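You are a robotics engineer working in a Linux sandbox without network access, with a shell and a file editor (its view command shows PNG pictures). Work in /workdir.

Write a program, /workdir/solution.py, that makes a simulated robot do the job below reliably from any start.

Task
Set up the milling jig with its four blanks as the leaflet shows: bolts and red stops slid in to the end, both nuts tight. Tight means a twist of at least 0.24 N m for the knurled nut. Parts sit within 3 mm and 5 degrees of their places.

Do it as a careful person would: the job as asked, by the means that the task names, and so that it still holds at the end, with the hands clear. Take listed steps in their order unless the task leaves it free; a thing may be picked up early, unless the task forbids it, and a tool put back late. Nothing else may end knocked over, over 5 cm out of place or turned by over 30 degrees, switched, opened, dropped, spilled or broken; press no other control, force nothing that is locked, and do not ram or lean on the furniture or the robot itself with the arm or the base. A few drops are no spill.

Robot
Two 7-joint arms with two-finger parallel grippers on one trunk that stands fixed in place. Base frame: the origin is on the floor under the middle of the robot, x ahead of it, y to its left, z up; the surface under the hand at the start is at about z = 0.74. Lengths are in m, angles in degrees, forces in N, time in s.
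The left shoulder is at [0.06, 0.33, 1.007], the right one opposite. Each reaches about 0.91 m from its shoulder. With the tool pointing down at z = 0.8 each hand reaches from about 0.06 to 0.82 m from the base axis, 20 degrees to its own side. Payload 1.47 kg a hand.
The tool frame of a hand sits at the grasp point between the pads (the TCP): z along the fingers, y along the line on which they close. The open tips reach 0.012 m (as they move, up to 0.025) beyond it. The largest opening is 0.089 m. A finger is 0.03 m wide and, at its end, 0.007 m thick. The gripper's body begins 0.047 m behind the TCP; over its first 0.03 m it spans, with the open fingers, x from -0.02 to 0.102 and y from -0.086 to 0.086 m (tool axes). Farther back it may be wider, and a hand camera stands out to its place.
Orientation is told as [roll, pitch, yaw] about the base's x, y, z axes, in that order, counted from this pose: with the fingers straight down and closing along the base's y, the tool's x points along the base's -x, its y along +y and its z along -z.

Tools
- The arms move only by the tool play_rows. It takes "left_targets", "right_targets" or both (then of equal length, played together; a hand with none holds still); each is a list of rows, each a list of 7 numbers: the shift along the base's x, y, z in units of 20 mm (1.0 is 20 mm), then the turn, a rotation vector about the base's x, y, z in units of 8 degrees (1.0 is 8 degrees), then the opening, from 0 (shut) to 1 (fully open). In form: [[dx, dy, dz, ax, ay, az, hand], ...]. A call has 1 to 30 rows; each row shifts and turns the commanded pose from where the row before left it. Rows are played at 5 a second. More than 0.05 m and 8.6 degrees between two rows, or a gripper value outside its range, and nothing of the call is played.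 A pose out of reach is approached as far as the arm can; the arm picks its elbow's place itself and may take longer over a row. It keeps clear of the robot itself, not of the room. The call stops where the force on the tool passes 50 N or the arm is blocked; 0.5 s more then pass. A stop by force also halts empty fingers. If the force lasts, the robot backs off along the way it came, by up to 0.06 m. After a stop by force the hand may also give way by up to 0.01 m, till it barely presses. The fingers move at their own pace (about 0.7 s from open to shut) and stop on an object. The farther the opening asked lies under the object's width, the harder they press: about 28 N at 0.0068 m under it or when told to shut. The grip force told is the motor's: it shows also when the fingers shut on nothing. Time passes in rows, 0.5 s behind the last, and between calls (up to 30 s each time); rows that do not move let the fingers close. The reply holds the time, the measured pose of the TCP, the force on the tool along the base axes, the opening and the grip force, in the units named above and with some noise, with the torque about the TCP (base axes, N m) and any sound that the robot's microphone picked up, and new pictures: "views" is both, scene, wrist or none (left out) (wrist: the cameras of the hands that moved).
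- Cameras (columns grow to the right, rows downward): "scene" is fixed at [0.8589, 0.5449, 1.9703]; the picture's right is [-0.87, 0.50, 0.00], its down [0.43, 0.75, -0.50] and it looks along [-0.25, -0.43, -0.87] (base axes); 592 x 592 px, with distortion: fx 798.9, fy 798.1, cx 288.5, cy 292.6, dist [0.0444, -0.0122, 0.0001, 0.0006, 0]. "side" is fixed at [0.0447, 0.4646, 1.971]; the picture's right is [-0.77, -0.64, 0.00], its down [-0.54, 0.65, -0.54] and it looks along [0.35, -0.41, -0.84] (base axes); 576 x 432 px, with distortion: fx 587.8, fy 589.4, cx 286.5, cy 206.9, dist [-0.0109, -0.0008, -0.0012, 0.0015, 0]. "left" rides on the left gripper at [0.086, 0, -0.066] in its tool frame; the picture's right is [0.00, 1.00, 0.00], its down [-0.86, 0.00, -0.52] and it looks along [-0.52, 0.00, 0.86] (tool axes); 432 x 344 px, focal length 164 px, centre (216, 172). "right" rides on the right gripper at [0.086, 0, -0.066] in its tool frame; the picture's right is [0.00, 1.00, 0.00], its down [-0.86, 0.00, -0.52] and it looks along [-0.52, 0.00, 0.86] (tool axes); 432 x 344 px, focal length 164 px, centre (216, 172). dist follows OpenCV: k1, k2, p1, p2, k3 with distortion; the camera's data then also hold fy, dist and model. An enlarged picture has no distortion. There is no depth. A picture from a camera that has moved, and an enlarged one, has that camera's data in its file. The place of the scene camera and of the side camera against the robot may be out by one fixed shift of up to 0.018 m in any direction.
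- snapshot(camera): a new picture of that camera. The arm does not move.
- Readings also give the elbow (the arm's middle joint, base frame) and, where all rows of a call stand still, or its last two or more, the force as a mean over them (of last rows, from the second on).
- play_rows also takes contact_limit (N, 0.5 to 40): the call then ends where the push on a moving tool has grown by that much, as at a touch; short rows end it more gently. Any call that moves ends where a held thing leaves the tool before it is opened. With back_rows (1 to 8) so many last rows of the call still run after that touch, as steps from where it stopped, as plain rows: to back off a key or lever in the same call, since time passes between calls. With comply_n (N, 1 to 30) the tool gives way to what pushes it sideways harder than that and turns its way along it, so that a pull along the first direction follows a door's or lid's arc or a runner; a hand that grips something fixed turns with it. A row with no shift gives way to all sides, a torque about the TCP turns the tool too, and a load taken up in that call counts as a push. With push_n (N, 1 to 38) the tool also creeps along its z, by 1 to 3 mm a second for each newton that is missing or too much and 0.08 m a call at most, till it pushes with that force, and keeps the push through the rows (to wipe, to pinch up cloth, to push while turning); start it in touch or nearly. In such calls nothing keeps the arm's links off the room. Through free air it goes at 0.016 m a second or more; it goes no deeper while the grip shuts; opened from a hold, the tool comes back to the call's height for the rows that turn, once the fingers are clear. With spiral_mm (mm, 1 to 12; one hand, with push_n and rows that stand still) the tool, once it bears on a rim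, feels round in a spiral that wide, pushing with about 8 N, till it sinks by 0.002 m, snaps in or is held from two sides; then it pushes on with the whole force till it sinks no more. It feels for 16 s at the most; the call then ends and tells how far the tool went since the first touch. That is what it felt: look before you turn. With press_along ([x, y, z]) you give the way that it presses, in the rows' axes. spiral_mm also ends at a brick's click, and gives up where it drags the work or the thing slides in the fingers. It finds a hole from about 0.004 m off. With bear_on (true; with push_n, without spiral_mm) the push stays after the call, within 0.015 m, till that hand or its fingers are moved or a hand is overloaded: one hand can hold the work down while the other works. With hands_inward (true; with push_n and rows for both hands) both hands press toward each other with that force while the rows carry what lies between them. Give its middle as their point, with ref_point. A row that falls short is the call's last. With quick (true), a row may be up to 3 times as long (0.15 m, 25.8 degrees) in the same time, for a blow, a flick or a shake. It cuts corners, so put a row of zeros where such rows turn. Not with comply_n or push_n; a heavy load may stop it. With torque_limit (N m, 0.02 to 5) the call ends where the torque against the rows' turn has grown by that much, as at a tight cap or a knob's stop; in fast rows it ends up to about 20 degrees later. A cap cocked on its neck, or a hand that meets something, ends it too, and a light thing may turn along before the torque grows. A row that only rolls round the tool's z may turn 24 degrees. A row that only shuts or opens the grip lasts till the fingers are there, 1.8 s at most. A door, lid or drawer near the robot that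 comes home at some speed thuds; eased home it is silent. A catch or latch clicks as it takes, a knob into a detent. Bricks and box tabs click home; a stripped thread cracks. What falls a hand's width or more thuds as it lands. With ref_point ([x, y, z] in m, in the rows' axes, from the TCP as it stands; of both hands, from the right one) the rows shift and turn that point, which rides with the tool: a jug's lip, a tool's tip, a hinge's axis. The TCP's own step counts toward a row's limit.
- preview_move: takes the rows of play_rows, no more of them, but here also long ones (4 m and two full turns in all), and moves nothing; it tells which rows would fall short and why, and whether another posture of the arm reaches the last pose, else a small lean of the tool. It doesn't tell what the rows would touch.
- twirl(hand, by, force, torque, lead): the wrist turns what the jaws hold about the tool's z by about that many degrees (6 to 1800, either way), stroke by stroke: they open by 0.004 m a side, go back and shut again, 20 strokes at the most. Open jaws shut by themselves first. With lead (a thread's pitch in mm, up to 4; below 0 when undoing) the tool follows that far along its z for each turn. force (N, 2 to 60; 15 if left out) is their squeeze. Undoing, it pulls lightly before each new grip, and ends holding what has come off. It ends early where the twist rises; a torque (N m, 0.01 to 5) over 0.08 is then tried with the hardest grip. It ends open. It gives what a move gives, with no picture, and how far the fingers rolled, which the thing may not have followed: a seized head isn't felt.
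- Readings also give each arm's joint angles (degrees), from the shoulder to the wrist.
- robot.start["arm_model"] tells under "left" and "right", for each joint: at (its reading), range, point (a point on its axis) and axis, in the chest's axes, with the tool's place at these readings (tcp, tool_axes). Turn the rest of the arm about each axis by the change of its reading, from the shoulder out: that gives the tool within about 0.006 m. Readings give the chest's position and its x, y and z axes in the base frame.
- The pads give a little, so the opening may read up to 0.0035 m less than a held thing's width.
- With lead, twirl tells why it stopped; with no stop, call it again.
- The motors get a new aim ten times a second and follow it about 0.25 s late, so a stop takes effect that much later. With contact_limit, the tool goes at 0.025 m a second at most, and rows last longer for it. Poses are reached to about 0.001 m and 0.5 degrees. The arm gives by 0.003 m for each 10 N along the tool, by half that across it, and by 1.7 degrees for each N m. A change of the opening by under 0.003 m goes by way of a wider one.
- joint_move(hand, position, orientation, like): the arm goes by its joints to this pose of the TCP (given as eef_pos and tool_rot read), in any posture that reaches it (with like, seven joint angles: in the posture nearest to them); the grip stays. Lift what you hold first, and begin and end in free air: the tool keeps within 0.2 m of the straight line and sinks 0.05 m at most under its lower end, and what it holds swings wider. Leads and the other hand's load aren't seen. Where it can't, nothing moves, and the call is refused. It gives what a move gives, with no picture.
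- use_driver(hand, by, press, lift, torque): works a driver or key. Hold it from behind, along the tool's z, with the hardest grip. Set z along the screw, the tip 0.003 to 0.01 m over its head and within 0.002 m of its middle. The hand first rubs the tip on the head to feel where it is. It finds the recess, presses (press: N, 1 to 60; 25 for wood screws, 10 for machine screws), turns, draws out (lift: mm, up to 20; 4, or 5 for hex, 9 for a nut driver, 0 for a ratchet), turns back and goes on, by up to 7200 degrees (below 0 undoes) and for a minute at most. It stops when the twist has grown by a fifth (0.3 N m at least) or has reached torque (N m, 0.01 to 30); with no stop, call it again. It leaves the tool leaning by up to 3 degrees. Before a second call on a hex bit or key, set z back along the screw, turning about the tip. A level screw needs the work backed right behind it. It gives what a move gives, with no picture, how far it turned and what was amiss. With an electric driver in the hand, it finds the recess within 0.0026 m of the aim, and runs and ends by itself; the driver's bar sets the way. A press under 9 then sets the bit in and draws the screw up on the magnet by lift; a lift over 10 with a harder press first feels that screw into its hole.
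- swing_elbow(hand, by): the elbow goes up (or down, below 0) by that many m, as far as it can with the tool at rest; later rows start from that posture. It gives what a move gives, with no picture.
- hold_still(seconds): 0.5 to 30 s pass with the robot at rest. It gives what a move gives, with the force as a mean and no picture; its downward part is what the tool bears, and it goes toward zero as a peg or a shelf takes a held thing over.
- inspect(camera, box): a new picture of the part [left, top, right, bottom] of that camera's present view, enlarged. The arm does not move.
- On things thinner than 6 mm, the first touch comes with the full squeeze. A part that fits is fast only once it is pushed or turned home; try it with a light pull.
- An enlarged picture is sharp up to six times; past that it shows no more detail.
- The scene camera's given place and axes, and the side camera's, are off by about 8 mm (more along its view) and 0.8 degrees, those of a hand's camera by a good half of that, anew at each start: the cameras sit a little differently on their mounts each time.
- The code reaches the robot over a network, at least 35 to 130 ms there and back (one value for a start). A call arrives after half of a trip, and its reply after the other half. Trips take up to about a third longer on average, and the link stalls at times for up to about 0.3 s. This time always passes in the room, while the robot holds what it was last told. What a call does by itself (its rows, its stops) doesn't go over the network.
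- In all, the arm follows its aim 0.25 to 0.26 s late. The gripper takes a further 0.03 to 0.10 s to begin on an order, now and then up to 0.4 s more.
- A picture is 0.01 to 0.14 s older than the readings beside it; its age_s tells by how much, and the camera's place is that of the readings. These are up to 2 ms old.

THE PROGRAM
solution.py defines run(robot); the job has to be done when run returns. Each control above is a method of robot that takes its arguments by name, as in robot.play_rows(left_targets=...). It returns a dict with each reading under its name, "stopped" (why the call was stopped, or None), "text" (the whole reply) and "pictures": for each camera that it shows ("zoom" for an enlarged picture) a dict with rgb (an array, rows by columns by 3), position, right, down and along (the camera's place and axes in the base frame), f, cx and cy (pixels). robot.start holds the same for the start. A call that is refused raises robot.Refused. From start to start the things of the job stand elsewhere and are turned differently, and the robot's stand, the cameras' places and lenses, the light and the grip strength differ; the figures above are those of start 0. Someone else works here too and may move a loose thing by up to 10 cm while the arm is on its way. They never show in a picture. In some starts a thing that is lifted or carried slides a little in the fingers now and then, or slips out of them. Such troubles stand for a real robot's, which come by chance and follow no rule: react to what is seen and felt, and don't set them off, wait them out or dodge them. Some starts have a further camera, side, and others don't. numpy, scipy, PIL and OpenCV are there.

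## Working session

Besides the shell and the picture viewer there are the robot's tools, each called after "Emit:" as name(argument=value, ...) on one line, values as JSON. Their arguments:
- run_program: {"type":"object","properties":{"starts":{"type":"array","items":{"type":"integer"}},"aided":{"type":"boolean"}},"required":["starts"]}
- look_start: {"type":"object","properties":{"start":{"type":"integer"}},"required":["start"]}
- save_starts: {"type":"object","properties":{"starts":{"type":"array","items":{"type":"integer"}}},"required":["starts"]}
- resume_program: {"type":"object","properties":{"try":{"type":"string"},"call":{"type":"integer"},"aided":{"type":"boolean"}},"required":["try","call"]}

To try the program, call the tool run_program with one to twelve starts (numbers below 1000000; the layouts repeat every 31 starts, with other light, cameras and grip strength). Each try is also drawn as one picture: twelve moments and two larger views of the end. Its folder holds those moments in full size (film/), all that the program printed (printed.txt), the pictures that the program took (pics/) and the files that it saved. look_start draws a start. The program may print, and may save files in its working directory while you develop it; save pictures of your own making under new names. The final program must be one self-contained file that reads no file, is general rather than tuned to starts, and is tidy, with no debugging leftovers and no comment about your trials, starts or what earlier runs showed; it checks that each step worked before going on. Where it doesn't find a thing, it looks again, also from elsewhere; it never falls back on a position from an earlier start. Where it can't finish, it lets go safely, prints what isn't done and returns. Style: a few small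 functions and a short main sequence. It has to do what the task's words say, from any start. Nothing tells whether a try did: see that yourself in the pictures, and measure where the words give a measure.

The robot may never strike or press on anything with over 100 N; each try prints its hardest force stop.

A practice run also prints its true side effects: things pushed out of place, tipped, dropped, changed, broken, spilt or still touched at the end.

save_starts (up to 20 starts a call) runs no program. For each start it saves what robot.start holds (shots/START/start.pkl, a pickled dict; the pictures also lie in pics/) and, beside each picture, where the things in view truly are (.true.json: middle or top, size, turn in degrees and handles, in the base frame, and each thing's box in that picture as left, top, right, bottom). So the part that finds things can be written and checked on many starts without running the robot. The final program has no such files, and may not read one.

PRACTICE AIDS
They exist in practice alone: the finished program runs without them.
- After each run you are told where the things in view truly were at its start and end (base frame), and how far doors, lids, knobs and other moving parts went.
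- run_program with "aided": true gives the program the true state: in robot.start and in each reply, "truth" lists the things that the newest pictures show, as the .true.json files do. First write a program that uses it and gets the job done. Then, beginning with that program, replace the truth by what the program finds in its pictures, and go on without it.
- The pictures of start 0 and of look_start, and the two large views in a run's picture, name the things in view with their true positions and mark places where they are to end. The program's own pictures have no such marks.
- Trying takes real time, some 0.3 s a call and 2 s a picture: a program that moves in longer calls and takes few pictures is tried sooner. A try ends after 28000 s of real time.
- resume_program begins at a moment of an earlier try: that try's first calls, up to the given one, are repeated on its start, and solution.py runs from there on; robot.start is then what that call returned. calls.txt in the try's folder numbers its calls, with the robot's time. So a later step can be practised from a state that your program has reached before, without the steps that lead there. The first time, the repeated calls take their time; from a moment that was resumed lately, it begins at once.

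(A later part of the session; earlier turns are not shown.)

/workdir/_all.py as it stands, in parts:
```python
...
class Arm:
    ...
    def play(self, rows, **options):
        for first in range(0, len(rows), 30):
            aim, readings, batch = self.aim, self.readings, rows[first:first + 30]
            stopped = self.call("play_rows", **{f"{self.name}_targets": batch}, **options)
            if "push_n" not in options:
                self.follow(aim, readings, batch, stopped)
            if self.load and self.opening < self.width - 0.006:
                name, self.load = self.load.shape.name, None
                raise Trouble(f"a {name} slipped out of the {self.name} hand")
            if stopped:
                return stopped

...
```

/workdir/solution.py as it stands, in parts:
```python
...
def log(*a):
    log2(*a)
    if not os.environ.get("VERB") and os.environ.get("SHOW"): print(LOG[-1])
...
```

Emit:
run_program(starts=[137,20,51,133,138,139,140,141,142,143,144,101])

```text
start 137: the program ran to its end; ended at 1554 s after 607 calls; force stops 0; side effects: none; picture: runs/030_start137/film.png
truly, at the start (base frame, m): bronze liner middle [0.384, 0.167, 0.757], turned -108.0 degrees; flanged blank middle [0.59, 0.443, 0.771], turned 109.0 degrees; bronze liner middle [0.481, 0.254, 0.757], turned 100.0 degrees; flanged blank middle [0.574, 0.261, 0.771], turned -103.0 degrees; bronze liner middle [0.38, 0.401, 0.757], turned 143.0 degrees; flanged blank middle [0.611, 0.113, 0.771], turned -142.0 degrees; bronze liner middle [0.491, 0.455, 0.757], turned -151.0 degrees; flanged blank middle [0.748, 0.296, 0.771], turned 46.0 degrees; slot bolt middle [0.733, -0.225, 0.79], turned -92.0 degrees; slot stop middle [0.609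, -0.237, 0.76], turned -47.0 degrees; bridge clamp middle [0.308, -0.295, 0.747], turned -177.0 degrees; thick washer middle [0.409, -0.306, 0.744], turned 115.0 degrees; slot bolt middle [0.626, -0.344, 0.79], turned -60.0 degrees; slot stop middle [0.487, -0.261, 0.76], turned -109.0 degrees; bridge clamp middle [0.508, -0.53, 0.747], turned -115.0 degrees; thick washer middle [0.474, -0.426, 0.744], turned -135.0 degrees
truly, at the end (base frame, m): bronze liner middle [0.54, -0.185, 0.777], turned -115.0 degrees; flanged blank middle [0.541, -0.185, 0.791], turned 49.0 degrees; bronze liner middle [0.54, 0.086, 0.777], turned 79.0 degrees; flanged blank middle [0.541, -0.005, 0.791], turned -133.0 degrees; bronze liner middle [0.54, -0.095, 0.777], turned 85.0 degrees; flanged blank middle [0.541, -0.095, 0.791], turned -162.0 degrees; bronze liner middle [0.54, -0.005, 0.777], turned 145.0 degrees; flanged blank middle [0.541, 0.086, 0.791], turned 17.0 degrees; slot bolt middle [0.54, -0.14, 0.811], turned -94.0 degrees; slot stop middle [0.503, -0.14, 0.78], turned -91.0 degrees; bridge clamp middle [0.539, -0.14, 0.829], turned -91.0 degrees; thick washer middle [0.539, -0.14, 0.84], turned 131.0 degrees; slot bolt middle [0.54, 0.04, 0.811], turned -92.0 degrees; slot stop middle [0.503, 0.04, 0.78], turned -91.0 degrees; bridge clamp middle [0.54, 0.04, 0.829], turned -90.0 degrees; thick washer middle [0.54, 0.04, 0.84], turned -84.0 degrees
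The jig is set up.

start 20: the program ran to its end; ended at 1490 s after 608 calls; force stops 0; side effects: none; picture: runs/030_start20/film.png
truly, at the start (base frame, m): bronze liner middle [0.323, 0.418, 0.757], turned -12.0 degrees; flanged blank middle [0.397, 0.086, 0.771], turned -164.0 degrees; bronze liner middle [0.669, 0.168, 0.757], turned 122.0 degrees; flanged blank middle [0.486, 0.354, 0.771], turned -47.0 degrees; bronze liner middle [0.619, 0.32, 0.757], turned -52.0 degrees; flanged blank middle [0.625, -0.014, 0.771], turned -19.0 degrees; bronze liner middle [0.664, 0.474, 0.757], turned 61.0 degrees; flanged blank middle [0.755, 0.383, 0.771], turned -70.0 degrees; slot bolt middle [0.638, -0.154, 0.79], turned -124.0 degrees; slot stop middle [0.48, -0.188, 0.76], turned -105.0 degrees; bridge clamp middle [0.567, -0.358, 0.747], turned -87.0 degrees; thick washer middle [0.626, 0.083, 0.744], turned 98.0 degrees; slot bolt middle [0.694, -0.257, 0.79], turned -83.0 degrees; slot stop middle [0.565, -0.183, 0.76], turned -79.0 degrees; bridge clamp middle [0.36, -0.133, 0.747], turned 26.0 degrees; thick washer middle [0.604, -0.25, 0.744], turned -159.0 degrees
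truly, at the end (base frame, m): bronze liner middle [0.541, -0.085, 0.777], turned -74.0 degrees; flanged blank middle [0.54, 0.095, 0.791], turned -154.0 degrees; bronze liner middle [0.54, 0.095, 0.777], turned 102.0 degrees; flanged blank middle [0.541, 0.005, 0.791], turned -87.0 degrees; bronze liner middle [0.54, 0.005, 0.777], turned -96.0 degrees; flanged blank middle [0.541, -0.086, 0.791], turned -29.0 degrees; bronze liner middle [0.54, 0.185, 0.777], turned 25.0 degrees; flanged blank middle [0.54, 0.185, 0.791], turned -100.0 degrees; slot bolt middle [0.539, 0.14, 0.811], turned -92.0 degrees; slot stop middle [0.503, 0.14, 0.78], turned -89.0 degrees; bridge clamp middle [0.539, -0.04, 0.829], turned -90.0 degrees; thick washer middle [0.539, -0.04, 0.84], turned 72.0 degrees; slot bolt middle [0.539, -0.04, 0.811], turned -94.0 degrees; slot stop middle [0.502, -0.04, 0.78], turned -91.0 degrees; bridge clamp middle [0.539, 0.14, 0.829], turned 90.0 degrees; thick washer middle [0.539, 0.14, 0.84], turned -116.0 degrees
Trouble: a stop slipped out of the right hand
Trouble: the left hand could only push a stop
Trouble: a stop slipped out of the right hand
Trouble: a liner slipped out of the left hand
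The jig is set up.

start 51: the program ran to its end; ended at 1245 s after 525 calls; force stops 0; side effects: none; picture: runs/030_start51/film.png
truly, at the start (base frame, m): bronze liner middle [0.323, 0.418, 0.757], turned -12.0 degrees; flanged blank middle [0.397, 0.086, 0.771], turned -164.0 degrees; bronze liner middle [0.669, 0.168, 0.757], turned 122.0 degrees; flanged blank middle [0.486, 0.354, 0.771], turned -47.0 degrees; bronze liner middle [0.619, 0.32, 0.757], turned -52.0 degrees; flanged blank middle [0.625, -0.014, 0.771], turned -19.0 degrees; bronze liner middle [0.664, 0.474, 0.757], turned 61.0 degrees; flanged blank middle [0.755, 0.383, 0.771], turned -70.0 degrees; slot bolt middle [0.638, -0.154, 0.79], turned -124.0 degrees; slot stop middle [0.48, -0.188, 0.76], turned -105.0 degrees; bridge clamp middle [0.567, -0.358, 0.747], turned -87.0 degrees; thick washer middle [0.626, 0.083, 0.744], turned 98.0 degrees; slot bolt middle [0.694, -0.257, 0.79], turned -83.0 degrees; slot stop middle [0.565, -0.183, 0.76], turned -79.0 degrees; bridge clamp middle [0.36, -0.133, 0.747], turned 26.0 degrees; thick washer middle [0.604, -0.25, 0.744], turned -159.0 degrees
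truly, at the end (base frame, m): bronze liner middle [0.54, 0.005, 0.777], turned -66.0 degrees; flanged blank middle [0.54, 0.094, 0.791], turned -164.0 degrees; bronze liner middle [0.54, -0.085, 0.777], turned 93.0 degrees; flanged blank middle [0.54, 0.004, 0.791], turned -86.0 degrees; bronze liner middle [0.54, 0.094, 0.777], turned -80.0 degrees; flanged blank middle [0.541, -0.085, 0.791], turned -29.0 degrees; bronze liner middle [0.54, 0.185, 0.777], turned 31.0 degrees; flanged blank middle [0.54, 0.184, 0.791], turned -99.0 degrees; slot bolt middle [0.539, 0.14, 0.811], turned -94.0 degrees; slot stop middle [0.502, 0.14, 0.78], turned -91.0 degrees; bridge clamp middle [0.54, -0.04, 0.829], turned -90.0 degrees; thick washer middle [0.54, -0.04, 0.84], turned 72.0 degrees; slot bolt middle [0.539, -0.04, 0.811], turned 86.0 degrees; slot stop middle [0.502, -0.04, 0.78], turned -91.0 degrees; bridge clamp middle [0.54, 0.14, 0.829], turned 89.0 degrees; thick washer middle [0.54, 0.14, 0.84], turned -108.0 degrees
Trouble: a bolt slipped out of the right hand
Trouble: the right hand could only push a bolt
The jig is set up.

start 133: the program ran to its end; ended at 1607 s after 672 calls; force stops 0; side effects: none; picture: runs/030_start133/film.png
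truly, at the start (base frame, m): bronze liner middle [0.441, 0.221, 0.757], turned 64.0 degrees; flanged blank middle [0.605, 0.305, 0.771], turned -4.0 degrees; bronze liner middle [0.679, 0.318, 0.757], turned -82.0 degrees; flanged blank middle [0.639, 0.419, 0.771], turned -101.0 degrees; bronze liner middle [0.838, 0.352, 0.757], turned 25.0 degrees; flanged blank middle [0.689, 0.2, 0.771], turned -73.0 degrees; bronze liner middle [0.552, 0.512, 0.757], turned -1.0 degrees; flanged blank middle [0.387, 0.351, 0.771], turned -77.0 degrees; slot bolt middle [0.585, -0.115, 0.79], turned -60.0 degrees; slot stop middle [0.725, 0.067, 0.76], turned 138.0 degrees; bridge clamp middle [0.428, -0.429, 0.747], turned -154.0 degrees; thick washer middle [0.415, -0.025, 0.744], turned -178.0 degrees; slot bolt middle [0.658, -0.207, 0.79], turned -95.0 degrees; slot stop middle [0.547, -0.202, 0.76], turned -84.0 degrees; bridge clamp middle [0.803, -0.227, 0.747], turned -66.0 degrees; thick washer middle [0.478, -0.163, 0.744], turned -2.0 degrees
truly, at the end (base frame, m): bronze liner middle [0.589, 0.056, 0.777], turned 45.0 degrees; flanged blank middle [0.591, 0.144, 0.791], turned -24.0 degrees; bronze liner middle [0.59, 0.144, 0.777], turned -104.0 degrees; flanged blank middle [0.589, 0.056, 0.791], turned -141.0 degrees; bronze liner middle [0.59, 0.236, 0.777], turned 15.0 degrees; flanged blank middle [0.59, 0.236, 0.791], turned -50.0 degrees; bronze liner middle [0.59, -0.035, 0.777], turned -65.0 degrees; flanged blank middle [0.591, -0.034, 0.791], turned -116.0 degrees; slot bolt middle [0.589, 0.19, 0.811], turned -94.0 degrees; slot stop middle [0.553, 0.011, 0.78], turned -90.0 degrees; bridge clamp middle [0.59, 0.19, 0.829], turned -90.0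 degrees; thick washer middle [0.59, 0.19, 0.84], turned -152.0 degrees; slot bolt middle [0.59, 0.01, 0.811], turned -92.0 degrees; slot stop middle [0.553, 0.19, 0.78], turned -91.0 degrees; bridge clamp middle [0.59, 0.01, 0.829], turned -91.0 degrees; thick washer middle [0.59, 0.01, 0.84], turned 18.0 degrees
Trouble: a bolt slipped out of the right hand
Trouble: the right hand could only push a bolt
Trouble: a blank slipped out of the left hand
Trouble: the left hand could only push a blank
The jig is set up.

start 138: the program ran to its end; ended at 1248 s after 532 calls; force stops 0; side effects: none; picture: runs/030_start138/film.png
truly, at the start (base frame, m): bronze liner middle [0.659, -0.099, 0.757], turned -122.0 degrees; flanged blank middle [0.605, 0.096, 0.771], turned -113.0 degrees; bronze liner middle [0.46, 0.295, 0.757], turned 4.0 degrees; flanged blank middle [0.325, 0.087, 0.771], turned -69.0 degrees; bronze liner middle [0.474, 0.367, 0.757], turned -68.0 degrees; flanged blank middle [0.645, -0.006, 0.771], turned -175.0 degrees; bronze liner middle [0.556, 0.38, 0.757], turned -63.0 degrees; flanged blank middle [0.655, 0.228, 0.771], turned -129.0 degrees; slot bolt middle [0.681, -0.2, 0.79], turned -84.0 degrees; slot stop middle [0.439, -0.33, 0.76], turned -77.0 degrees; bridge clamp middle [0.581, -0.459, 0.747], turned -63.0 degrees; thick washer middle [0.383, -0.25, 0.744], turned 37.0 degrees; slot bolt middle [0.66, -0.381, 0.79], turned -125.0 degrees; slot stop middle [0.669, -0.292, 0.76], turned -86.0 degrees; bridge clamp middle [0.476, -0.581, 0.747], turned 81.0 degrees; thick washer middle [0.625, -0.231, 0.744], turned 76.0 degrees
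truly, at the end (base frame, m): bronze liner middle [0.541, -0.235, 0.777], turned -102.0 degrees; flanged blank middle [0.541, 0.035, 0.791], turned -122.0 degrees; bronze liner middle [0.54, -0.145, 0.777], turned -36.0 degrees; flanged blank middle [0.54, -0.146, 0.791], turned -85.0 degrees; bronze liner middle [0.541, 0.035, 0.777], turned -113.0 degrees; flanged blank middle [0.541, -0.235, 0.791], turned -164.0 degrees; bronze liner middle [0.541, -0.055, 0.777], turned -112.0 degrees; flanged blank middle [0.541, -0.055, 0.791], turned -163.0 degrees; slot bolt middle [0.539, -0.19, 0.811], turned -94.0 degrees; slot stop middle [0.503, -0.01, 0.78], turned -91.0 degrees; bridge clamp middle [0.54, -0.19, 0.829], turned -91.0 degrees; thick washer middle [0.539, -0.189, 0.84], turned 42.0 degrees; slot bolt middle [0.54, -0.01, 0.811], turned -93.0 degrees; slot stop middle [0.502, -0.19, 0.78], turned -91.0 degrees; bridge clamp middle [0.54, -0.01, 0.829], turned 90.0 degrees; thick washer middle [0.54, -0.01, 0.84], turned 94.0 degrees
Trouble: a pin slipped out of the right hand
Trouble: the right hand could only push a pin
Trouble: a liner slipped out of the left hand
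Trouble: a blank is no longer where it was
The jig is set up.

start 139: the program ran to its end; ended at 1558 s after 631 calls; force stops 0; side effects: none; picture: runs/030_start139/film.png
truly, at the start (base frame, m): bronze liner middle [0.355, 0.109, 0.757], turned 104.0 degrees; flanged blank middle [0.421, -0.032, 0.771], turned 164.0 degrees; bronze liner middle [0.397, 0.308, 0.757], turned 38.0 degrees; flanged blank middle [0.719, 0.45, 0.771], turned -7.0 degrees; bronze liner middle [0.524, 0.484, 0.757], turned -168.0 degrees; flanged blank middle [0.68, -0.013, 0.771], turned 119.0 degrees; bronze liner middle [0.561, 0.404, 0.757], turned -139.0 degrees; flanged blank middle [0.368, 0.408, 0.771], turned 59.0 degrees; slot bolt middle [0.665, -0.179, 0.79], turned -88.0 degrees; slot stop middle [0.708, -0.103, 0.76], turned 17.0 degrees; bridge clamp middle [0.388, -0.461, 0.747], turned -19.0 degrees; thick washer middle [0.658, -0.266, 0.744], turned 176.0 degrees; slot bolt middle [0.585, -0.271, 0.79], turned -81.0 degrees; slot stop middle [0.5, -0.166, 0.76], turned -81.0 degrees; bridge clamp middle [0.607, -0.362, 0.747], turned -97.0 degrees; thick washer middle [0.42, -0.173, 0.744], turned 166.0 degrees
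truly, at the end (base frame, m): bronze liner middle [0.591, -0.085, 0.777], turned 96.0 degrees; flanged blank middle [0.59, 0.004, 0.791], turned 173.0 degrees; bronze liner middle [0.589, 0.185, 0.777], turned 24.0 degrees; flanged blank middle [0.59, 0.095, 0.791], turned 115.0 degrees; bronze liner middle [0.59, 0.095, 0.777], turned 145.0 degrees; flanged blank middle [0.589, 0.185, 0.791], turned 118.0 degrees; bronze liner middle [0.59, 0.005, 0.777], turned 179.0 degrees; flanged blank middle [0.591, -0.085, 0.791], turned 9.0 degrees; slot bolt middle [0.59, 0.14, 0.811], turned -91.0 degrees; slot stop middle [0.553, -0.04, 0.78], turned -91.0 degrees; bridge clamp middle [0.59, -0.04, 0.829], turned 90.0 degrees; thick washer middle [0.59, -0.04, 0.84], turned -172.0 degrees; slot bolt middle [0.59, -0.04, 0.811], turned -94.0 degrees; slot stop middle [0.553, 0.14, 0.78], turned -91.0 degrees; bridge clamp middle [0.589, 0.14, 0.829], turned -91.0 degrees; thick washer middle [0.589, 0.14, 0.84], turned 180.0 degrees
Trouble: a stop has slid in the fingers
Trouble: a liner is no longer where it was
Trouble: a blank slipped out of the left hand
Trouble: the left hand could only push a blank
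Trouble: a washer has slid in the fingers
The jig is set up.

start 140: the program ran to its end; ended at 1880 s after 809 calls; force stops 0; side effects: none; picture: runs/030_start140/film.png
truly, at the start (base frame, m): bronze liner middle [0.534, 0.03, 0.757], turned -39.0 degrees; flanged blank middle [0.441, 0.371, 0.771], turned 5.0 degrees; bronze liner middle [0.448, 0.245, 0.757], turned 96.0 degrees; flanged blank middle [0.896, 0.293, 0.771], turned -149.0 degrees; bronze liner middle [0.803, 0.055, 0.757], turned 50.0 degrees; flanged blank middle [0.633, 0.27, 0.771], turned 22.0 degrees; bronze liner middle [0.532, 0.12, 0.757], turned 7.0 degrees; flanged blank middle [0.63, 0.514, 0.771], turned -167.0 degrees; slot bolt middle [0.76, -0.216, 0.79], turned -96.0 degrees; slot stop middle [0.597, -0.204, 0.76], turned -109.0 degrees; bridge clamp middle [0.756, -0.45, 0.747], turned -124.0 degrees; thick washer middle [0.81, -0.044, 0.744], turned 49.0 degrees; slot bolt middle [0.754, -0.288, 0.79], turned -106.0 degrees; slot stop middle [0.651, -0.269, 0.76], turned -94.0 degrees; bridge clamp middle [0.642, -0.431, 0.747], turned 44.0 degrees; thick washer middle [0.51, -0.035, 0.744], turned 144.0 degrees
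truly, at the end (base frame, m): bronze liner middle [0.69, -0.135, 0.777], turned -15.0 degrees; flanged blank middle [0.69, -0.135, 0.791], turned -38.0 degrees; bronze liner middle [0.691, 0.045, 0.777], turned 82.0 degrees; flanged blank middle [0.691, 0.135, 0.791], turned -169.0 degrees; bronze liner middle [0.69, 0.135, 0.777], turned 51.0 degrees; flanged blank middle [0.691, -0.046, 0.791], turned -8.0 degrees; bronze liner middle [0.691, -0.045, 0.777], turned -13.0 degrees; flanged blank middle [0.691, 0.045, 0.791], turned -147.0 degrees; slot bolt middle [0.689, -0.09, 0.811], turned -94.0 degrees; slot stop middle [0.652, 0.09, 0.78], turned -90.0 degrees; bridge clamp middle [0.689, 0.09, 0.829], turned -90.0 degrees; thick washer middle [0.689, -0.09, 0.84], turned 49.0 degrees; slot bolt middle [0.689, 0.09, 0.811], turned -92.0 degrees; slot stop middle [0.652, -0.09, 0.78], turned -91.0 degrees; bridge clamp middle [0.689, -0.09, 0.829], turned 90.0 degrees; thick washer middle [0.689, 0.091, 0.84], turned 161.0 degrees
Trouble: a liner is no longer where it was
Trouble: a blank slipped out of the right hand
Trouble: a blank slipped out of the right hand
Trouble: a blank slipped out of the right hand
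Trouble: the left hand could only push a blank
Trouble: a blank slipped out of the right hand
Trouble: a blank slipped out of the right hand
Trouble: a nut slipped out of the left hand
Trouble: the left hand could only push a nut
The jig is set up.

start 141: the program ran to its end; ended at 1717 s after 641 calls; force stops 0; side effects: none; picture: runs/030_start141/film.png
truly, at the start (base frame, m): bronze liner middle [0.382, 0.339, 0.757], turned 31.0 degrees; flanged blank middle [0.554, 0.215, 0.771], turned 57.0 degrees; bronze liner middle [0.659, 0.457, 0.757], turned 80.0 degrees; flanged blank middle [0.459, 0.174, 0.771], turned -16.0 degrees; bronze liner middle [0.54, 0.488, 0.757], turned 12.0 degrees; flanged blank middle [0.571, 0.388, 0.771], turned -10.0 degrees; bronze liner middle [0.497, 0.297, 0.757], turned 90.0 degrees; flanged blank middle [0.66, 0.351, 0.771], turned -64.0 degrees; slot bolt middle [0.744, -0.109, 0.79], turned -68.0 degrees; slot stop middle [0.72, -0.215, 0.76], turned -11.0 degrees; bridge clamp middle [0.566, -0.251, 0.747], turned -118.0 degrees; thick washer middle [0.436, 0.077, 0.744], turned -84.0 degrees; slot bolt middle [0.665, -0.222, 0.79], turned -88.0 degrees; slot stop middle [0.718, -0.29, 0.76], turned -51.0 degrees; bridge clamp middle [0.871, -0.21, 0.747], turned -62.0 degrees; thick washer middle [0.619, -0.431, 0.744], turned -174.0 degrees
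truly, at the end (base frame, m): bronze liner middle [0.59, -0.044, 0.777], turned -8.0 degrees; flanged blank middle [0.591, 0.136, 0.791], turned 47.0 degrees; bronze liner middle [0.59, 0.136, 0.777], turned 40.0 degrees; flanged blank middle [0.59, -0.135, 0.791], turned -36.0 degrees; bronze liner middle [0.59, -0.134, 0.777], turned -56.0 degrees; flanged blank middle [0.59, 0.045, 0.791], turned -50.0 degrees; bronze liner middle [0.59, 0.045, 0.777], turned 60.0 degrees; flanged blank middle [0.591, -0.044, 0.791], turned -104.0 degrees; slot bolt middle [0.588, -0.09, 0.811], turned -94.0 degrees; slot stop middle [0.553, 0.09, 0.78], turned -90.0 degrees; bridge clamp middle [0.59, 0.09, 0.829], turned -91.0 degrees; thick washer middle [0.587, -0.09, 0.84], turned -103.0 degrees; slot bolt middle [0.59, 0.09, 0.811], turned -94.0 degrees; slot stop middle [0.551, -0.09, 0.78], turned -91.0 degrees; bridge clamp middle [0.587, -0.09, 0.829], turned -89.0 degrees; thick washer middle [0.59, 0.09, 0.84], turned -118.0 degrees
Trouble: a bolt has slid in the fingers
The jig is set up.

start 142: the program ran to its end; ended at 1463 s after 613 calls; force stops 0; side effects: none; picture: runs/030_start142/film.png
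truly, at the start (base frame, m): bronze liner middle [0.407, 0.189, 0.757], turned -159.0 degrees; flanged blank middle [0.641, 0.219, 0.771], turned -35.0 degrees; bronze liner middle [0.551, 0.24, 0.757], turned -175.0 degrees; flanged blank middle [0.728, -0.044, 0.771], turned 70.0 degrees; bronze liner middle [0.627, 0.311, 0.757], turned -79.0 degrees; flanged blank middle [0.708, 0.116, 0.771], turned -5.0 degrees; bronze liner middle [0.735, 0.434, 0.757], turned 17.0 degrees; flanged blank middle [0.425, -0.015, 0.771], turned 179.0 degrees; slot bolt middle [0.79, -0.301, 0.79], turned -119.0 degrees; slot stop middle [0.73, -0.212, 0.76], turned -69.0 degrees; bridge clamp middle [0.648, -0.494, 0.747], turned 56.0 degrees; thick washer middle [0.454, -0.114, 0.744], turned -72.0 degrees; slot bolt middle [0.638, -0.271, 0.79], turned -87.0 degrees; slot stop middle [0.54, -0.34, 0.76], turned -102.0 degrees; bridge clamp middle [0.821, -0.427, 0.747], turned 144.0 degrees; thick washer middle [0.79, -0.121, 0.744], turned -78.0 degrees
truly, at the end (base frame, m): bronze liner middle [0.641, -0.185, 0.777], turned -168.0 degrees; flanged blank middle [0.641, 0.085, 0.791], turned -41.0 degrees; bronze liner middle [0.64, -0.094, 0.777], turned 154.0 degrees; flanged blank middle [0.641, -0.094, 0.791], turned 49.0 degrees; bronze liner middle [0.64, -0.006, 0.777], turned -107.0 degrees; flanged blank middle [0.64, -0.006, 0.791], turned -25.0 degrees; bronze liner middle [0.64, 0.085, 0.777], turned 57.0 degrees; flanged blank middle [0.641, -0.185, 0.791], turned 169.0 degrees; slot bolt middle [0.639, -0.14, 0.811], turned -93.0 degrees; slot stop middle [0.602, -0.139, 0.78], turned -90.0 degrees; bridge clamp middle [0.639, 0.04, 0.829], turned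 90.0 degrees; thick washer middle [0.639, 0.04, 0.84], turned -84.0 degrees; slot bolt middle [0.639, 0.04, 0.811], turned -94.0 degrees; slot stop middle [0.602, 0.04, 0.78], turned -91.0 degrees; bridge clamp middle [0.638, -0.139, 0.829], turned 87.0 degrees; thick washer middle [0.638, -0.139, 0.84], turned -94.0 degrees
Trouble: a blank has slid in the fingers
Trouble: a washer has slid in the fingers
Trouble: a washer has slid in the fingers
The jig is set up.

start 143: the program ran to its end; ended at 1126 s after 466 calls; force stops 0; side effects: none; picture: runs/030_start143/film.png
truly, at the start (base frame, m): bronze liner middle [0.406, -0.182, 0.757], turned -109.0 degrees; flanged blank middle [0.578, 0.228, 0.771], turned -4.0 degrees; bronze liner middle [0.508, 0.233, 0.757], turned 89.0 degrees; flanged blank middle [0.309, 0.129, 0.771], turned 31.0 degrees; bronze liner middle [0.404, 0.286, 0.757], turned -128.0 degrees; flanged blank middle [0.607, 0.012, 0.771], turned 53.0 degrees; bronze liner middle [0.632, 0.35, 0.757], turned -129.0 degrees; flanged blank middle [0.597, 0.101, 0.771], turned -2.0 degrees; slot bolt middle [0.648, -0.197, 0.79], turned -90.0 degrees; slot stop middle [0.715, -0.236, 0.76], turned -117.0 degrees; bridge clamp middle [0.403, -0.303, 0.747], turned -22.0 degrees; thick washer middle [0.757, -0.291, 0.744], turned -20.0 degrees; slot bolt middle [0.602, -0.394, 0.79], turned -110.0 degrees; slot stop middle [0.572, -0.328, 0.76], turned 55.0 degrees; bridge clamp middle [0.639, -0.46, 0.747], turned 20.0 degrees; thick washer middle [0.492, -0.338, 0.744], turned 68.0 degrees
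truly, at the end (base frame, m): bronze liner middle [0.54, -0.235, 0.777], turned -86.0 degrees; flanged blank middle [0.54, -0.055, 0.791], turned -34.0 degrees; bronze liner middle [0.54, -0.055, 0.777], turned 55.0 degrees; flanged blank middle [0.54, -0.146, 0.791], turned 1.0 degrees; bronze liner middle [0.54, -0.146, 0.777], turned -168.0 degrees; flanged blank middle [0.54, -0.235, 0.791], turned 63.0 degrees; bronze liner middle [0.541, 0.035, 0.777], turned -167.0 degrees; flanged blank middle [0.54, 0.035, 0.791], turned -12.0 degrees; slot bolt middle [0.539, -0.01, 0.811], turned -94.0 degrees; slot stop middle [0.502, -0.01, 0.78], turned -91.0 degrees; bridge clamp middle [0.54, -0.19, 0.829], turned -90.0 degrees; thick washer middle [0.54, -0.19, 0.84], turned 1.0 degrees; slot bolt middle [0.54, -0.19, 0.811], turned -94.0 degrees; slot stop middle [0.503, -0.19, 0.78], turned -91.0 degrees; bridge clamp middle [0.539, -0.01, 0.829], turned 90.0 degrees; thick washer middle [0.539, -0.01, 0.84], turned 97.0 degrees
Trouble: a liner is no longer where it was
The jig is set up.

start 144: the program ran to its end; ended at 1110 s after 449 calls; force stops 0; side effects: none; picture: runs/030_start144/film.png
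truly, at the start (base frame, m): bronze liner middle [0.323, 0.418, 0.757], turned -12.0 degrees; flanged blank middle [0.397, 0.086, 0.771], turned -164.0 degrees; bronze liner middle [0.669, 0.168, 0.757], turned 122.0 degrees; flanged blank middle [0.486, 0.354, 0.771], turned -47.0 degrees; bronze liner middle [0.619, 0.32, 0.757], turned -52.0 degrees; flanged blank middle [0.625, -0.014, 0.771], turned -19.0 degrees; bronze liner middle [0.664, 0.474, 0.757], turned 61.0 degrees; flanged blank middle [0.755, 0.383, 0.771], turned -70.0 degrees; slot bolt middle [0.638, -0.154, 0.79], turned -124.0 degrees; slot stop middle [0.48, -0.188, 0.76], turned -105.0 degrees; bridge clamp middle [0.567, -0.358, 0.747], turned -87.0 degrees; thick washer middle [0.626, 0.083, 0.744], turned 98.0 degrees; slot bolt middle [0.694, -0.257, 0.79], turned -83.0 degrees; slot stop middle [0.565, -0.183, 0.76], turned -79.0 degrees; bridge clamp middle [0.36, -0.133, 0.747], turned 26.0 degrees; thick washer middle [0.604, -0.25, 0.744], turned -159.0 degrees
truly, at the end (base frame, m): bronze liner middle [0.541, -0.084, 0.777], turned -69.0 degrees; flanged blank middle [0.54, 0.095, 0.791], turned -164.0 degrees; bronze liner middle [0.54, 0.095, 0.777], turned 101.0 degrees; flanged blank middle [0.54, 0.004, 0.791], turned -87.0 degrees; bronze liner middle [0.54, 0.005, 0.777], turned -95.0 degrees; flanged blank middle [0.541, -0.084, 0.791], turned -29.0 degrees; bronze liner middle [0.54, 0.185, 0.777], turned 30.0 degrees; flanged blank middle [0.54, 0.185, 0.791], turned -100.0 degrees; slot bolt middle [0.539, 0.14, 0.811], turned -94.0 degrees; slot stop middle [0.502, 0.14, 0.78], turned -90.0 degrees; bridge clamp middle [0.54, -0.04, 0.829], turned -91.0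 degrees; thick washer middle [0.54, -0.04, 0.84], turned 70.0 degrees; slot bolt middle [0.54, -0.04, 0.811], turned -94.0 degrees; slot stop middle [0.503, -0.04, 0.78], turned -91.0 degrees; bridge clamp middle [0.54, 0.14, 0.829], turned 90.0 degrees; thick washer middle [0.54, 0.14, 0.84], turned -119.0 degrees
The jig is set up.

start 101: the program ran to its end; ended at 1319 s after 515 calls; force stops 0; side effects: none; picture: runs/030_start101/film.png
truly, at the start (base frame, m): bronze liner middle [0.347, 0.244, 0.757], turned 74.0 degrees; flanged blank middle [0.656, 0.009, 0.771], turned -171.0 degrees; bronze liner middle [0.389, 0.132, 0.757], turned 116.0 degrees; flanged blank middle [0.803, 0.386, 0.771], turned -78.0 degrees; bronze liner middle [0.45, 0.357, 0.757], turned 86.0 degrees; flanged blank middle [0.538, 0.281, 0.771], turned -8.0 degrees; bronze liner middle [0.505, 0.547, 0.757], turned 7.0 degrees; flanged blank middle [0.656, 0.465, 0.771], turned -54.0 degrees; slot bolt middle [0.688, -0.154, 0.79], turned -103.0 degrees; slot stop middle [0.667, -0.065, 0.76], turned 113.0 degrees; bridge clamp middle [0.606, -0.39, 0.747], turned 82.0 degrees; thick washer middle [0.629, -0.156, 0.744], turned 91.0 degrees; slot bolt middle [0.548, -0.275, 0.79], turned -120.0 degrees; slot stop middle [0.585, -0.226, 0.76], turned -66.0 degrees; bridge clamp middle [0.368, -0.406, 0.747], turned 110.0 degrees; thick washer middle [0.616, -0.283, 0.744], turned 121.0 degrees
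truly, at the end (base frame, m): bronze liner middle [0.59, 0.005, 0.777], turned 144.0 degrees; flanged blank middle [0.591, -0.085, 0.791], turned 180.0 degrees; bronze liner middle [0.591, -0.085, 0.777], turned 106.0 degrees; flanged blank middle [0.589, 0.185, 0.791], turned -108.0 degrees; bronze liner middle [0.589, 0.185, 0.777], turned 66.0 degrees; flanged blank middle [0.591, 0.095, 0.791], turned -28.0 degrees; bronze liner middle [0.591, 0.095, 0.777], turned -53.0 degrees; flanged blank middle [0.59, 0.005, 0.791], turned -103.0 degrees; slot bolt middle [0.59, -0.04, 0.811], turned -94.0 degrees; slot stop middle [0.552, 0.141, 0.78], turned -90.0 degrees; bridge clamp middle [0.589, 0.141, 0.829], turned 90.0 degrees; thick washer middle [0.59, -0.04, 0.84], turned 97.0 degrees; slot bolt middle [0.589, 0.14, 0.811], turned -94.0 degrees; slot stop middle [0.553, -0.04, 0.78], turned -91.0 degrees; bridge clamp middle [0.59, -0.04, 0.829], turned 90.0 degrees; thick washer middle [0.589, 0.141, 0.84], turned 161.0 degrees
The jig is set up.
```

```bash
cd /workdir && cp solution.py dev/good_030.py && cat > dev/nuts.sh <<'EOF'
for d in /workdir/runs/$1_start*; do echo -n "${d##*/}: "; awk '/PLAN.*nut/{f=1} f' $d/log.txt | grep -E "measure stop|measure nut|rolled|'by': -120|PLAN" | sed -E "s/.*measure stop \[ *([-0-9.]+) .*/S\1/; s/.*measure nut \[ *([-0-9.]+) .*/n\1/; s/.*rolled: ([-0-9]+).*/r\1/; s/.*'by': -120.*(TIGHT)?$/UNDO/; s/.*PLAN.*/|/" | cut -c1-5 | tr '\n' ' ' | sed -E 's/\| n[-0-9.]+ (r400)?/|/g; s/UNDO r-120/UNDO/g'; echo; done
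EOF
bash dev/nuts.sh 030; cat /tmp/t18_all.txt | tr -d '\n' | sed -E 's/([a-z]+ [0-9]+ fail)/\n\1/g'; echo; for d in runs/030_*; do grep -A22 "PLAN shove" $d/log.txt | grep -E "PLAN shove|TOUCH|found" | sed -E 's/.*contact_limit.: ([0-9]+).*TOUCH/ TOUCH\1/' | cut -c1-110; done
```

```text
030_start101: | r1090 r734 r17 S-1.9 S-2.0 S-1.6 UNDO r89 r1 S-1.1 n4.87 n-0.2 | r1070 r714 r1 S-0.7 n-6. n-0.3 
030_start133: || r1070 r734 r1 S-0.7 n-6. n-0.5 | r1070 r714 r2 S-1.8 S-1.5 S-1.9 UNDO r106 r2 S-0.5 n-6. n0.00 
030_start137: | r1070 r739 r17 S-2.5 S-1.7 S-1.0 UNDO r174 r2 S-0.6 n6.52 n-0.7 || r1060 r743 r1 S-3.3 S-2.0 S-2.5 UNDO r88 r1 S-2.8 S-1.6 S-2.0 UNDO r88 r1 S-1.4 S-1.0 n-1.1 
030_start138: | r1060 r729 r1 S-0.9 n1.77 n-0.6 | r1060 r728 r2 S-1.2 S-1.1 S-1.1 n-1.1 
030_start139: | r1090 r734 r11 S-1.5 S-1.7 S-1.2 UNDO r215 r17 S-0.2 n-6. n-0.0 | r1080 r713 r1 S-0.9 n-1.8 n-0.4 
030_start140: ||| ||| r1070 r738 r15 S-2.9 S-2.5 S-2.1 UNDO r106 r2 S-1.1 n-3.3 n-0.8 || r1070 r738 r2 S-1.7 S-0.9 n-0.7 
030_start141: | r1070 r725 r21 S-1.2 S-1.2 S-0.9 UNDO r106 r1 S-0.8 n-6. n-0.3 | r1060 r730 r22 S-3.7 S-3.5 S-3.4 UNDO r164 r22 S-1.9 S-2.2 S-2.7 UNDO r191 r58 S-2.0 S-2.3 S-2.9 UNDO r47 r2 S-2.0 S-1.7 S-2.6 n-2.5 n-2.2 n-2.6 
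030_start142: | r1060 r730 r1 S-0.2 n-6. n0.11 | r1070 r738 r1 S-1.4 S-2.3 S-2.4 UNDO r105 r2 S-0.5 n-6. n-0.1 
030_start143: | r1060 r730 r2 S-1.7 S-1.0 n-0.9 | r1060 r728 r2 S-0.7 n-6. n0.08 
030_start144: | r1060 r769 r22 S-1.1 S-1.1 S-0.4 n-0.9 | r1090 r690 r11 S-0.7 n-4.6 n-0.1 
030_start20: | r1060 r754 r2 S-2.5 S-1.9 S-1.5 UNDO r112 r18 S-1.2 S-1.0 n-0.9 | r1060 r728 r18 S-1.2 S-1.0 n-1.1 
030_start51: | r1060 r769 r2 S-0.8 n-6. n-0.9 | r1060 r728 r17 S-1.2 S-0.9 n-1.0 

bolt 96 fail 0 / 100 0.2s     
bolt 93 fail 0 / 100 0.2s     
stop 98 fail 1 / 100 1.4s     S6S6S3S3S3S3[ 0.13 -0.14]  S10UU  S10UU
stop 98 fail 0 / 100 0.5s     S6UU  S10mU
stop 90 fail 0 / 100 0.2s     
stop 90 fail 0 / 100 0.4s     
stop 145 fail 0 / 100 1.7s     S6S6mUU
pin 90 fail 3 / 100 0.3s     X[ 0.3 -0.3]  X[ 0.26 -0.16]  X[ 0.32 -0.31]
liner 90 fail 1 / 100 0.8s     X[0.3  0.27]
blank 76 fail 2 / 100 3.0s     X[0.23 0.3 ]  X[0.25 0.28]
blank 180 fail 0 / 100 0.7s     S10mUU
clamp 90 fail 1 / 100 0.6s     X[ 0.32 -0.18]  S10mU  S10mU
washer 90 fail 2 / 100 0.4s     X[ 0.05 -0.03]  S10U  S3S3S3S3S3S3[ 0.1  -0.01]
nut 44 fail 2 / 100 0.6s     S10U  S10U  X[ 0.22 -0.31]  S10U  X[ 0.21 -0.31]
nut 90 fail 0 / 100 0.3s     
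nut 180 fail 1 / 100 0.3s     X[ 0.23 -0.35]
  154  128   16 PLAN shove bolt right [-0.029  -0.0078  0.    ] [-165.    0.   -0.] 0.743
  639  449   45 PLAN shove blank left [0.  0.1 0. ] [180.  -0.   0.] 0.743
 TOUCH5
  246  193   18 PLAN shove pin right [-0.  -0.1  0. ] [-90.  -0.  -0.] 0.743
  561  414   35 PLAN shove blank left [-0.0966 -0.0259  0.    ] [-165.    0.    0.] 0.743
  508  366   36 PLAN shove blank left [-0.0866 -0.05    0.    ] [-30.  -0.  -0.] 0.743
 TOUCH5
 1083  723   55 PLAN shove nut left [0.052 0.03  0.   ] [30. -0.  0.] 0.743
  187  164   23 PLAN shove stop left [ 0.0424 -0.0424  0.    ] [15. 30.  0.] 0.743
  147  133   17 PLAN shove bolt right [-0.0866  0.05    0.    ] [180.  15.  -0.] 0.743
```

```bash
cd /workdir && f() { awk -v n=$2 '/PLAN.*nut/&&!/ASIDE/{c++} c>=n' runs/$1/log.txt | grep -E "PLAN|twirl|measure stop|bolt end| jig " | sed -E "s/\{'hand': '([lr])[a-z]*', 'by': ([-0-9]+)[^}]*\}/\1 \2/; s/ F \[.*\] ?//" | cut -c17-130; }; f 030_start141 2; f 030_start137 2
```

```text
PLAN nut    right room  7.0 from [ 0.528 -0.456] yaw  160 lean  0 w 36 shift 0 psi 175 -> [ 0.59 -0.09] yaw -160 p
   jig [-0.2421 -0.2158 -0.0205] 0.05524 0.812
   bolt end [-0.6006  0.1392  0.    ] 0.5423
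      . twirl r 400 [589.1 -89.1 882.4] [160.1  -0.2  -0.4]
      . twirl r 1800 [587.8 -89.8 872.2] [39.8 -0.1 -0.3]
      . twirl r 1800 [586.1 -90.1 872.1] [179.6  -0.6  -0.2]TIGHT
      . twirl r 120 [589.2 -90.6 872.7] [169.3   0.2   0.1]TIGHT
   measure stop [-3.7025 -0.5186  0.    ] -1.737 0.5861
   measure stop [-3.5936 -0.568   0.    ] -1.512 0.6192
   measure stop [-3.4235 -0.5281  0.    ] -2.502 0.6209
      . twirl r -120 [584.7 -88.1 876. ] [-39.8  -0.4   0. ]
      . twirl r 1800 [588.3 -89.9 875.6] [-153.6   -0.     0.1]TIGHT
      . twirl r 120 [588.9 -90.3 874.1] [173.6   0.    0. ]TIGHT
   measure stop [-1.9286 -0.4064  0.    ] -0.8637 0.6385
   measure stop [-2.2238 -0.4846  0.    ] -1.726 0.5781
   measure stop [-2.762   0.0518  0.    ] -1.719 0.6471
      . twirl r -120 [586.8 -89.4 875.8] [-39.7  -0.3   0. ]
      . twirl r 1800 [588.  -90.4 876.3] [169.1   0.   -0.2]TIGHT
      . twirl r 120 [590.  -90.6 876.3] [167.    0.    0.3]TIGHT
   measure stop [-2.0543 -0.5944  0.    ] -1.187 0.6288
   measure stop [-2.3256 -0.6432  0.    ] -1.788 0.5681
   measure stop [-2.9912 -0.0888  0.    ] -2.031 0.6514
      . twirl r -120 [584.6 -87.3 876.1] [-39.8  -0.1  -0.1]
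      . twirl r 1800 [587.8 -89.8 875.3] [-155.7   -0.1   -0. ]TIGHT
      . twirl r 120 [589.8 -89.3 874.1] [-163.1   -0.1    0. ]TIGHT
   measure stop [-2.0277 -0.0947  0.    ] -0.826 0.6773
   measure stop [-1.7839 -0.7378  0.    ] -3.323 0.578
   measure stop [-2.6801 -0.1694  0.    ] -2.159 0.6485
PLAN nut    right room  7.0 from [ 0.373 -0.129] yaw -150 lean  0 w 36 shift 0 psi 177 -> [ 0.541 -0.139] yaw -160
   jig [-0.2532 -0.1992 -0.1965] -0.06594 0.8175
   bolt end [0.0153 0.0534 0.    ] 0.4978
      . twirl r 400 [ 541.7 -138.4  882.6] [159.6  -0.4  -0. ]
      . twirl r 1800 [ 540.  -139.7  873.1] [40.3 -0.2  0.1]
      . twirl r 1800 [ 538.7 -139.8  873.5] [171.9  -0.1  -0.5]TIGHT
      . twirl r 120 [ 541.3 -139.   874.4] [-169.4    0.1   -0.1]TIGHT
   measure stop [-3.3007 -0.1585  0.    ] -0.5902 0.5871
   measure stop [-2.0436 -0.4077  0.    ] -2.547 0.5481
   measure stop [-2.5464 -0.0581  0.    ] -2.51 0.6518
      . twirl r -120 [ 537.1 -137.9  876.1] [-39.9  -0.   -0.1]
      . twirl r 1800 [ 539.4 -139.6  875.5] [144.4   0.1  -0. ]TIGHT
      . twirl r 120 [ 540.9 -139.2  875.4] [-163.6    0.1    0.1]TIGHT
   measure stop [-2.8054 -0.2637  0.    ] -0.8834 0.5985
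   measure stop [-1.6273 -0.2493  0.    ] -1.243 0.5937
   measure stop [-2.0473 -0.0798  0.    ] -2.25 0.6388
      . twirl r -120 [ 538.3 -139.3  875.4] [-40.2   0.1   0.1]
      . twirl r 1800 [ 539.4 -139.1  875.5] [142.   -0.2   0.1]TIGHT
      . twirl r 120 [ 540.9 -139.3  876.2] [-161.8   -0.1    0.1]TIGHT
   measure stop [-1.4059 -0.9431  0.    ] -2.999 0.6584
   measure stop [-1.0019  0.0937  0.    ] -0.8579 0.5867
```

```bash
cd /workdir && python dev/brief.py 030_start140 | awk '$1>=380 && $1<=800' | grep -v "missing\|found\|TROUBLE a blank slip" | sed -E "s/F \[.*stopped in row ([0-9]+).*/row \1/; s/play_rows //" | cut -c1-170; python dev/brief.py 030_start142 | grep -E "clamp|washer" | grep -v "recognise\|found" | cut -c1-260
```

```text
 389 blank  r r7.0 L24 w58 s0 |m 0.1,0.2 0d q0.86
 410    !! . {'right_targets': 20} [524.  194.  949.3] [-119.8   24.6    0.6] row 12
 410    !! | heard: thud
 428    !! recognise blank [0.4396 0.3647 0.7705] 0 0 [0.8509 0.2083 0.2347]
 428 blank  r r7.0 L24 w58 s0 |m 0.4,-0.1 0d q0.85
 447    !! . {'right_targets': 20} [451.  339.3 950.9] [-110.9   24.1    0.8] row 8
 466    !! recognise blank [0.4367 0.3658 0.7705] 0 0 [0.8535 0.192 0.2576]
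 466 blank  r r7.0 L24 w58 s0 |m 0.4,-0.4 0d q0.85
 487    !! . {'right_targets': 20} [609.1  18.3 949.6] [-130.2   24.6    0.5] row 16
 487    !! | heard: thud
 504    !! recognise blank [0.5446 0.2259 0.7634] 76 73.95 [0.08973 0.6915 0.1865]
 581 clamp  r r7.0 L0 w72 s0 pus 12.9,0.6,1.1 |m 0.1,0.1 1d q0.84 |h -0.3,1.0,0.0 -0,-0,0 q0.82/0.77/0.68 j0.8 q0.83 b1.1,-0.4 q0.58 low -0.4,0.3,-0.3 |m 0.2,0.7 0d q0.77
 627 clamp  r r7.0 L24 w26 s5 pus 12.8,-0.4,1.3 |m 1.7,0.4 1d q0.82 |h -0.1,0.4,0.0 0,0,-0 q0.67/0.64/0.56 j0.3 q0.81 b-3.0,-3.0 q0.00 low 0.6,1.2,1.2 |m 0.4,1.8 -0d q0.75
 671 washer r r7.0 L0 w25 s0 |m -1.7,-1.4 0d q0.71 |h 0.2,0.1,0.0 -0,-0,0 q0.51/0.50/0.39 j0.8 q0.79 b1.1,0.1 q0.41 low 0.4,-0.0,19.6 low -1.0,0.3,12.3 low 1.5,1.2,18.4
 707    !! TROUBLE a washer has slid in the fingers
 726 washer r r7.0 L0 w25 s0 |m -1.1,-2.4 0d q0.73 |h -0.4,-0.1,-0.0 -0,0,-0 q0.48/0.45/0.40 j1.1 q0.80 b1.1,0.2 q0.45 low 0.7,0.5,20.0 low 0.3,0.2,18.4 low -0.5,-0.6,11.4
 759 washer r r7.0 L24 w25 s10 |m 1.5,0.3 0d q0.73 |h 0.5,0.3,-0.0 -0,-0,-0 q0.59/0.52/0.47 j1.7 q0.72 b2.8,1.2 q0.47 low 0.6,0.7,21.7 low -0.1,-0.8,17.8 low 0.4,0.4,19.6
 806    !! TROUBLE a washer has slid in the fingers
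 826 washer r r7.0 L0 w25 s0 |m -1.5,-2.7 0d q0.73 |h -0.0,0.2,-0.0 -0,0,-0 q0.79/0.74/0.67 j0.9 q0.80 b0.9,0.4 q0.35 low -0.3,0.6,-1.9 |m -0.4,0.7 -0d q0.67Traceback (most recent call last):
  File "/workdir/dev/brief.py", line 12, in <module>
    cur='%4s %-6s %s r%s L%s w%s s%s%s'%(t,m[1],m[2][0],m[3],m[4],m[5],m[6],b[b.index(' ASIDE'):] if 'ASIDE' in b else '')
                                           ~^^^
TypeError: 'NoneType' object is not subscriptable
```

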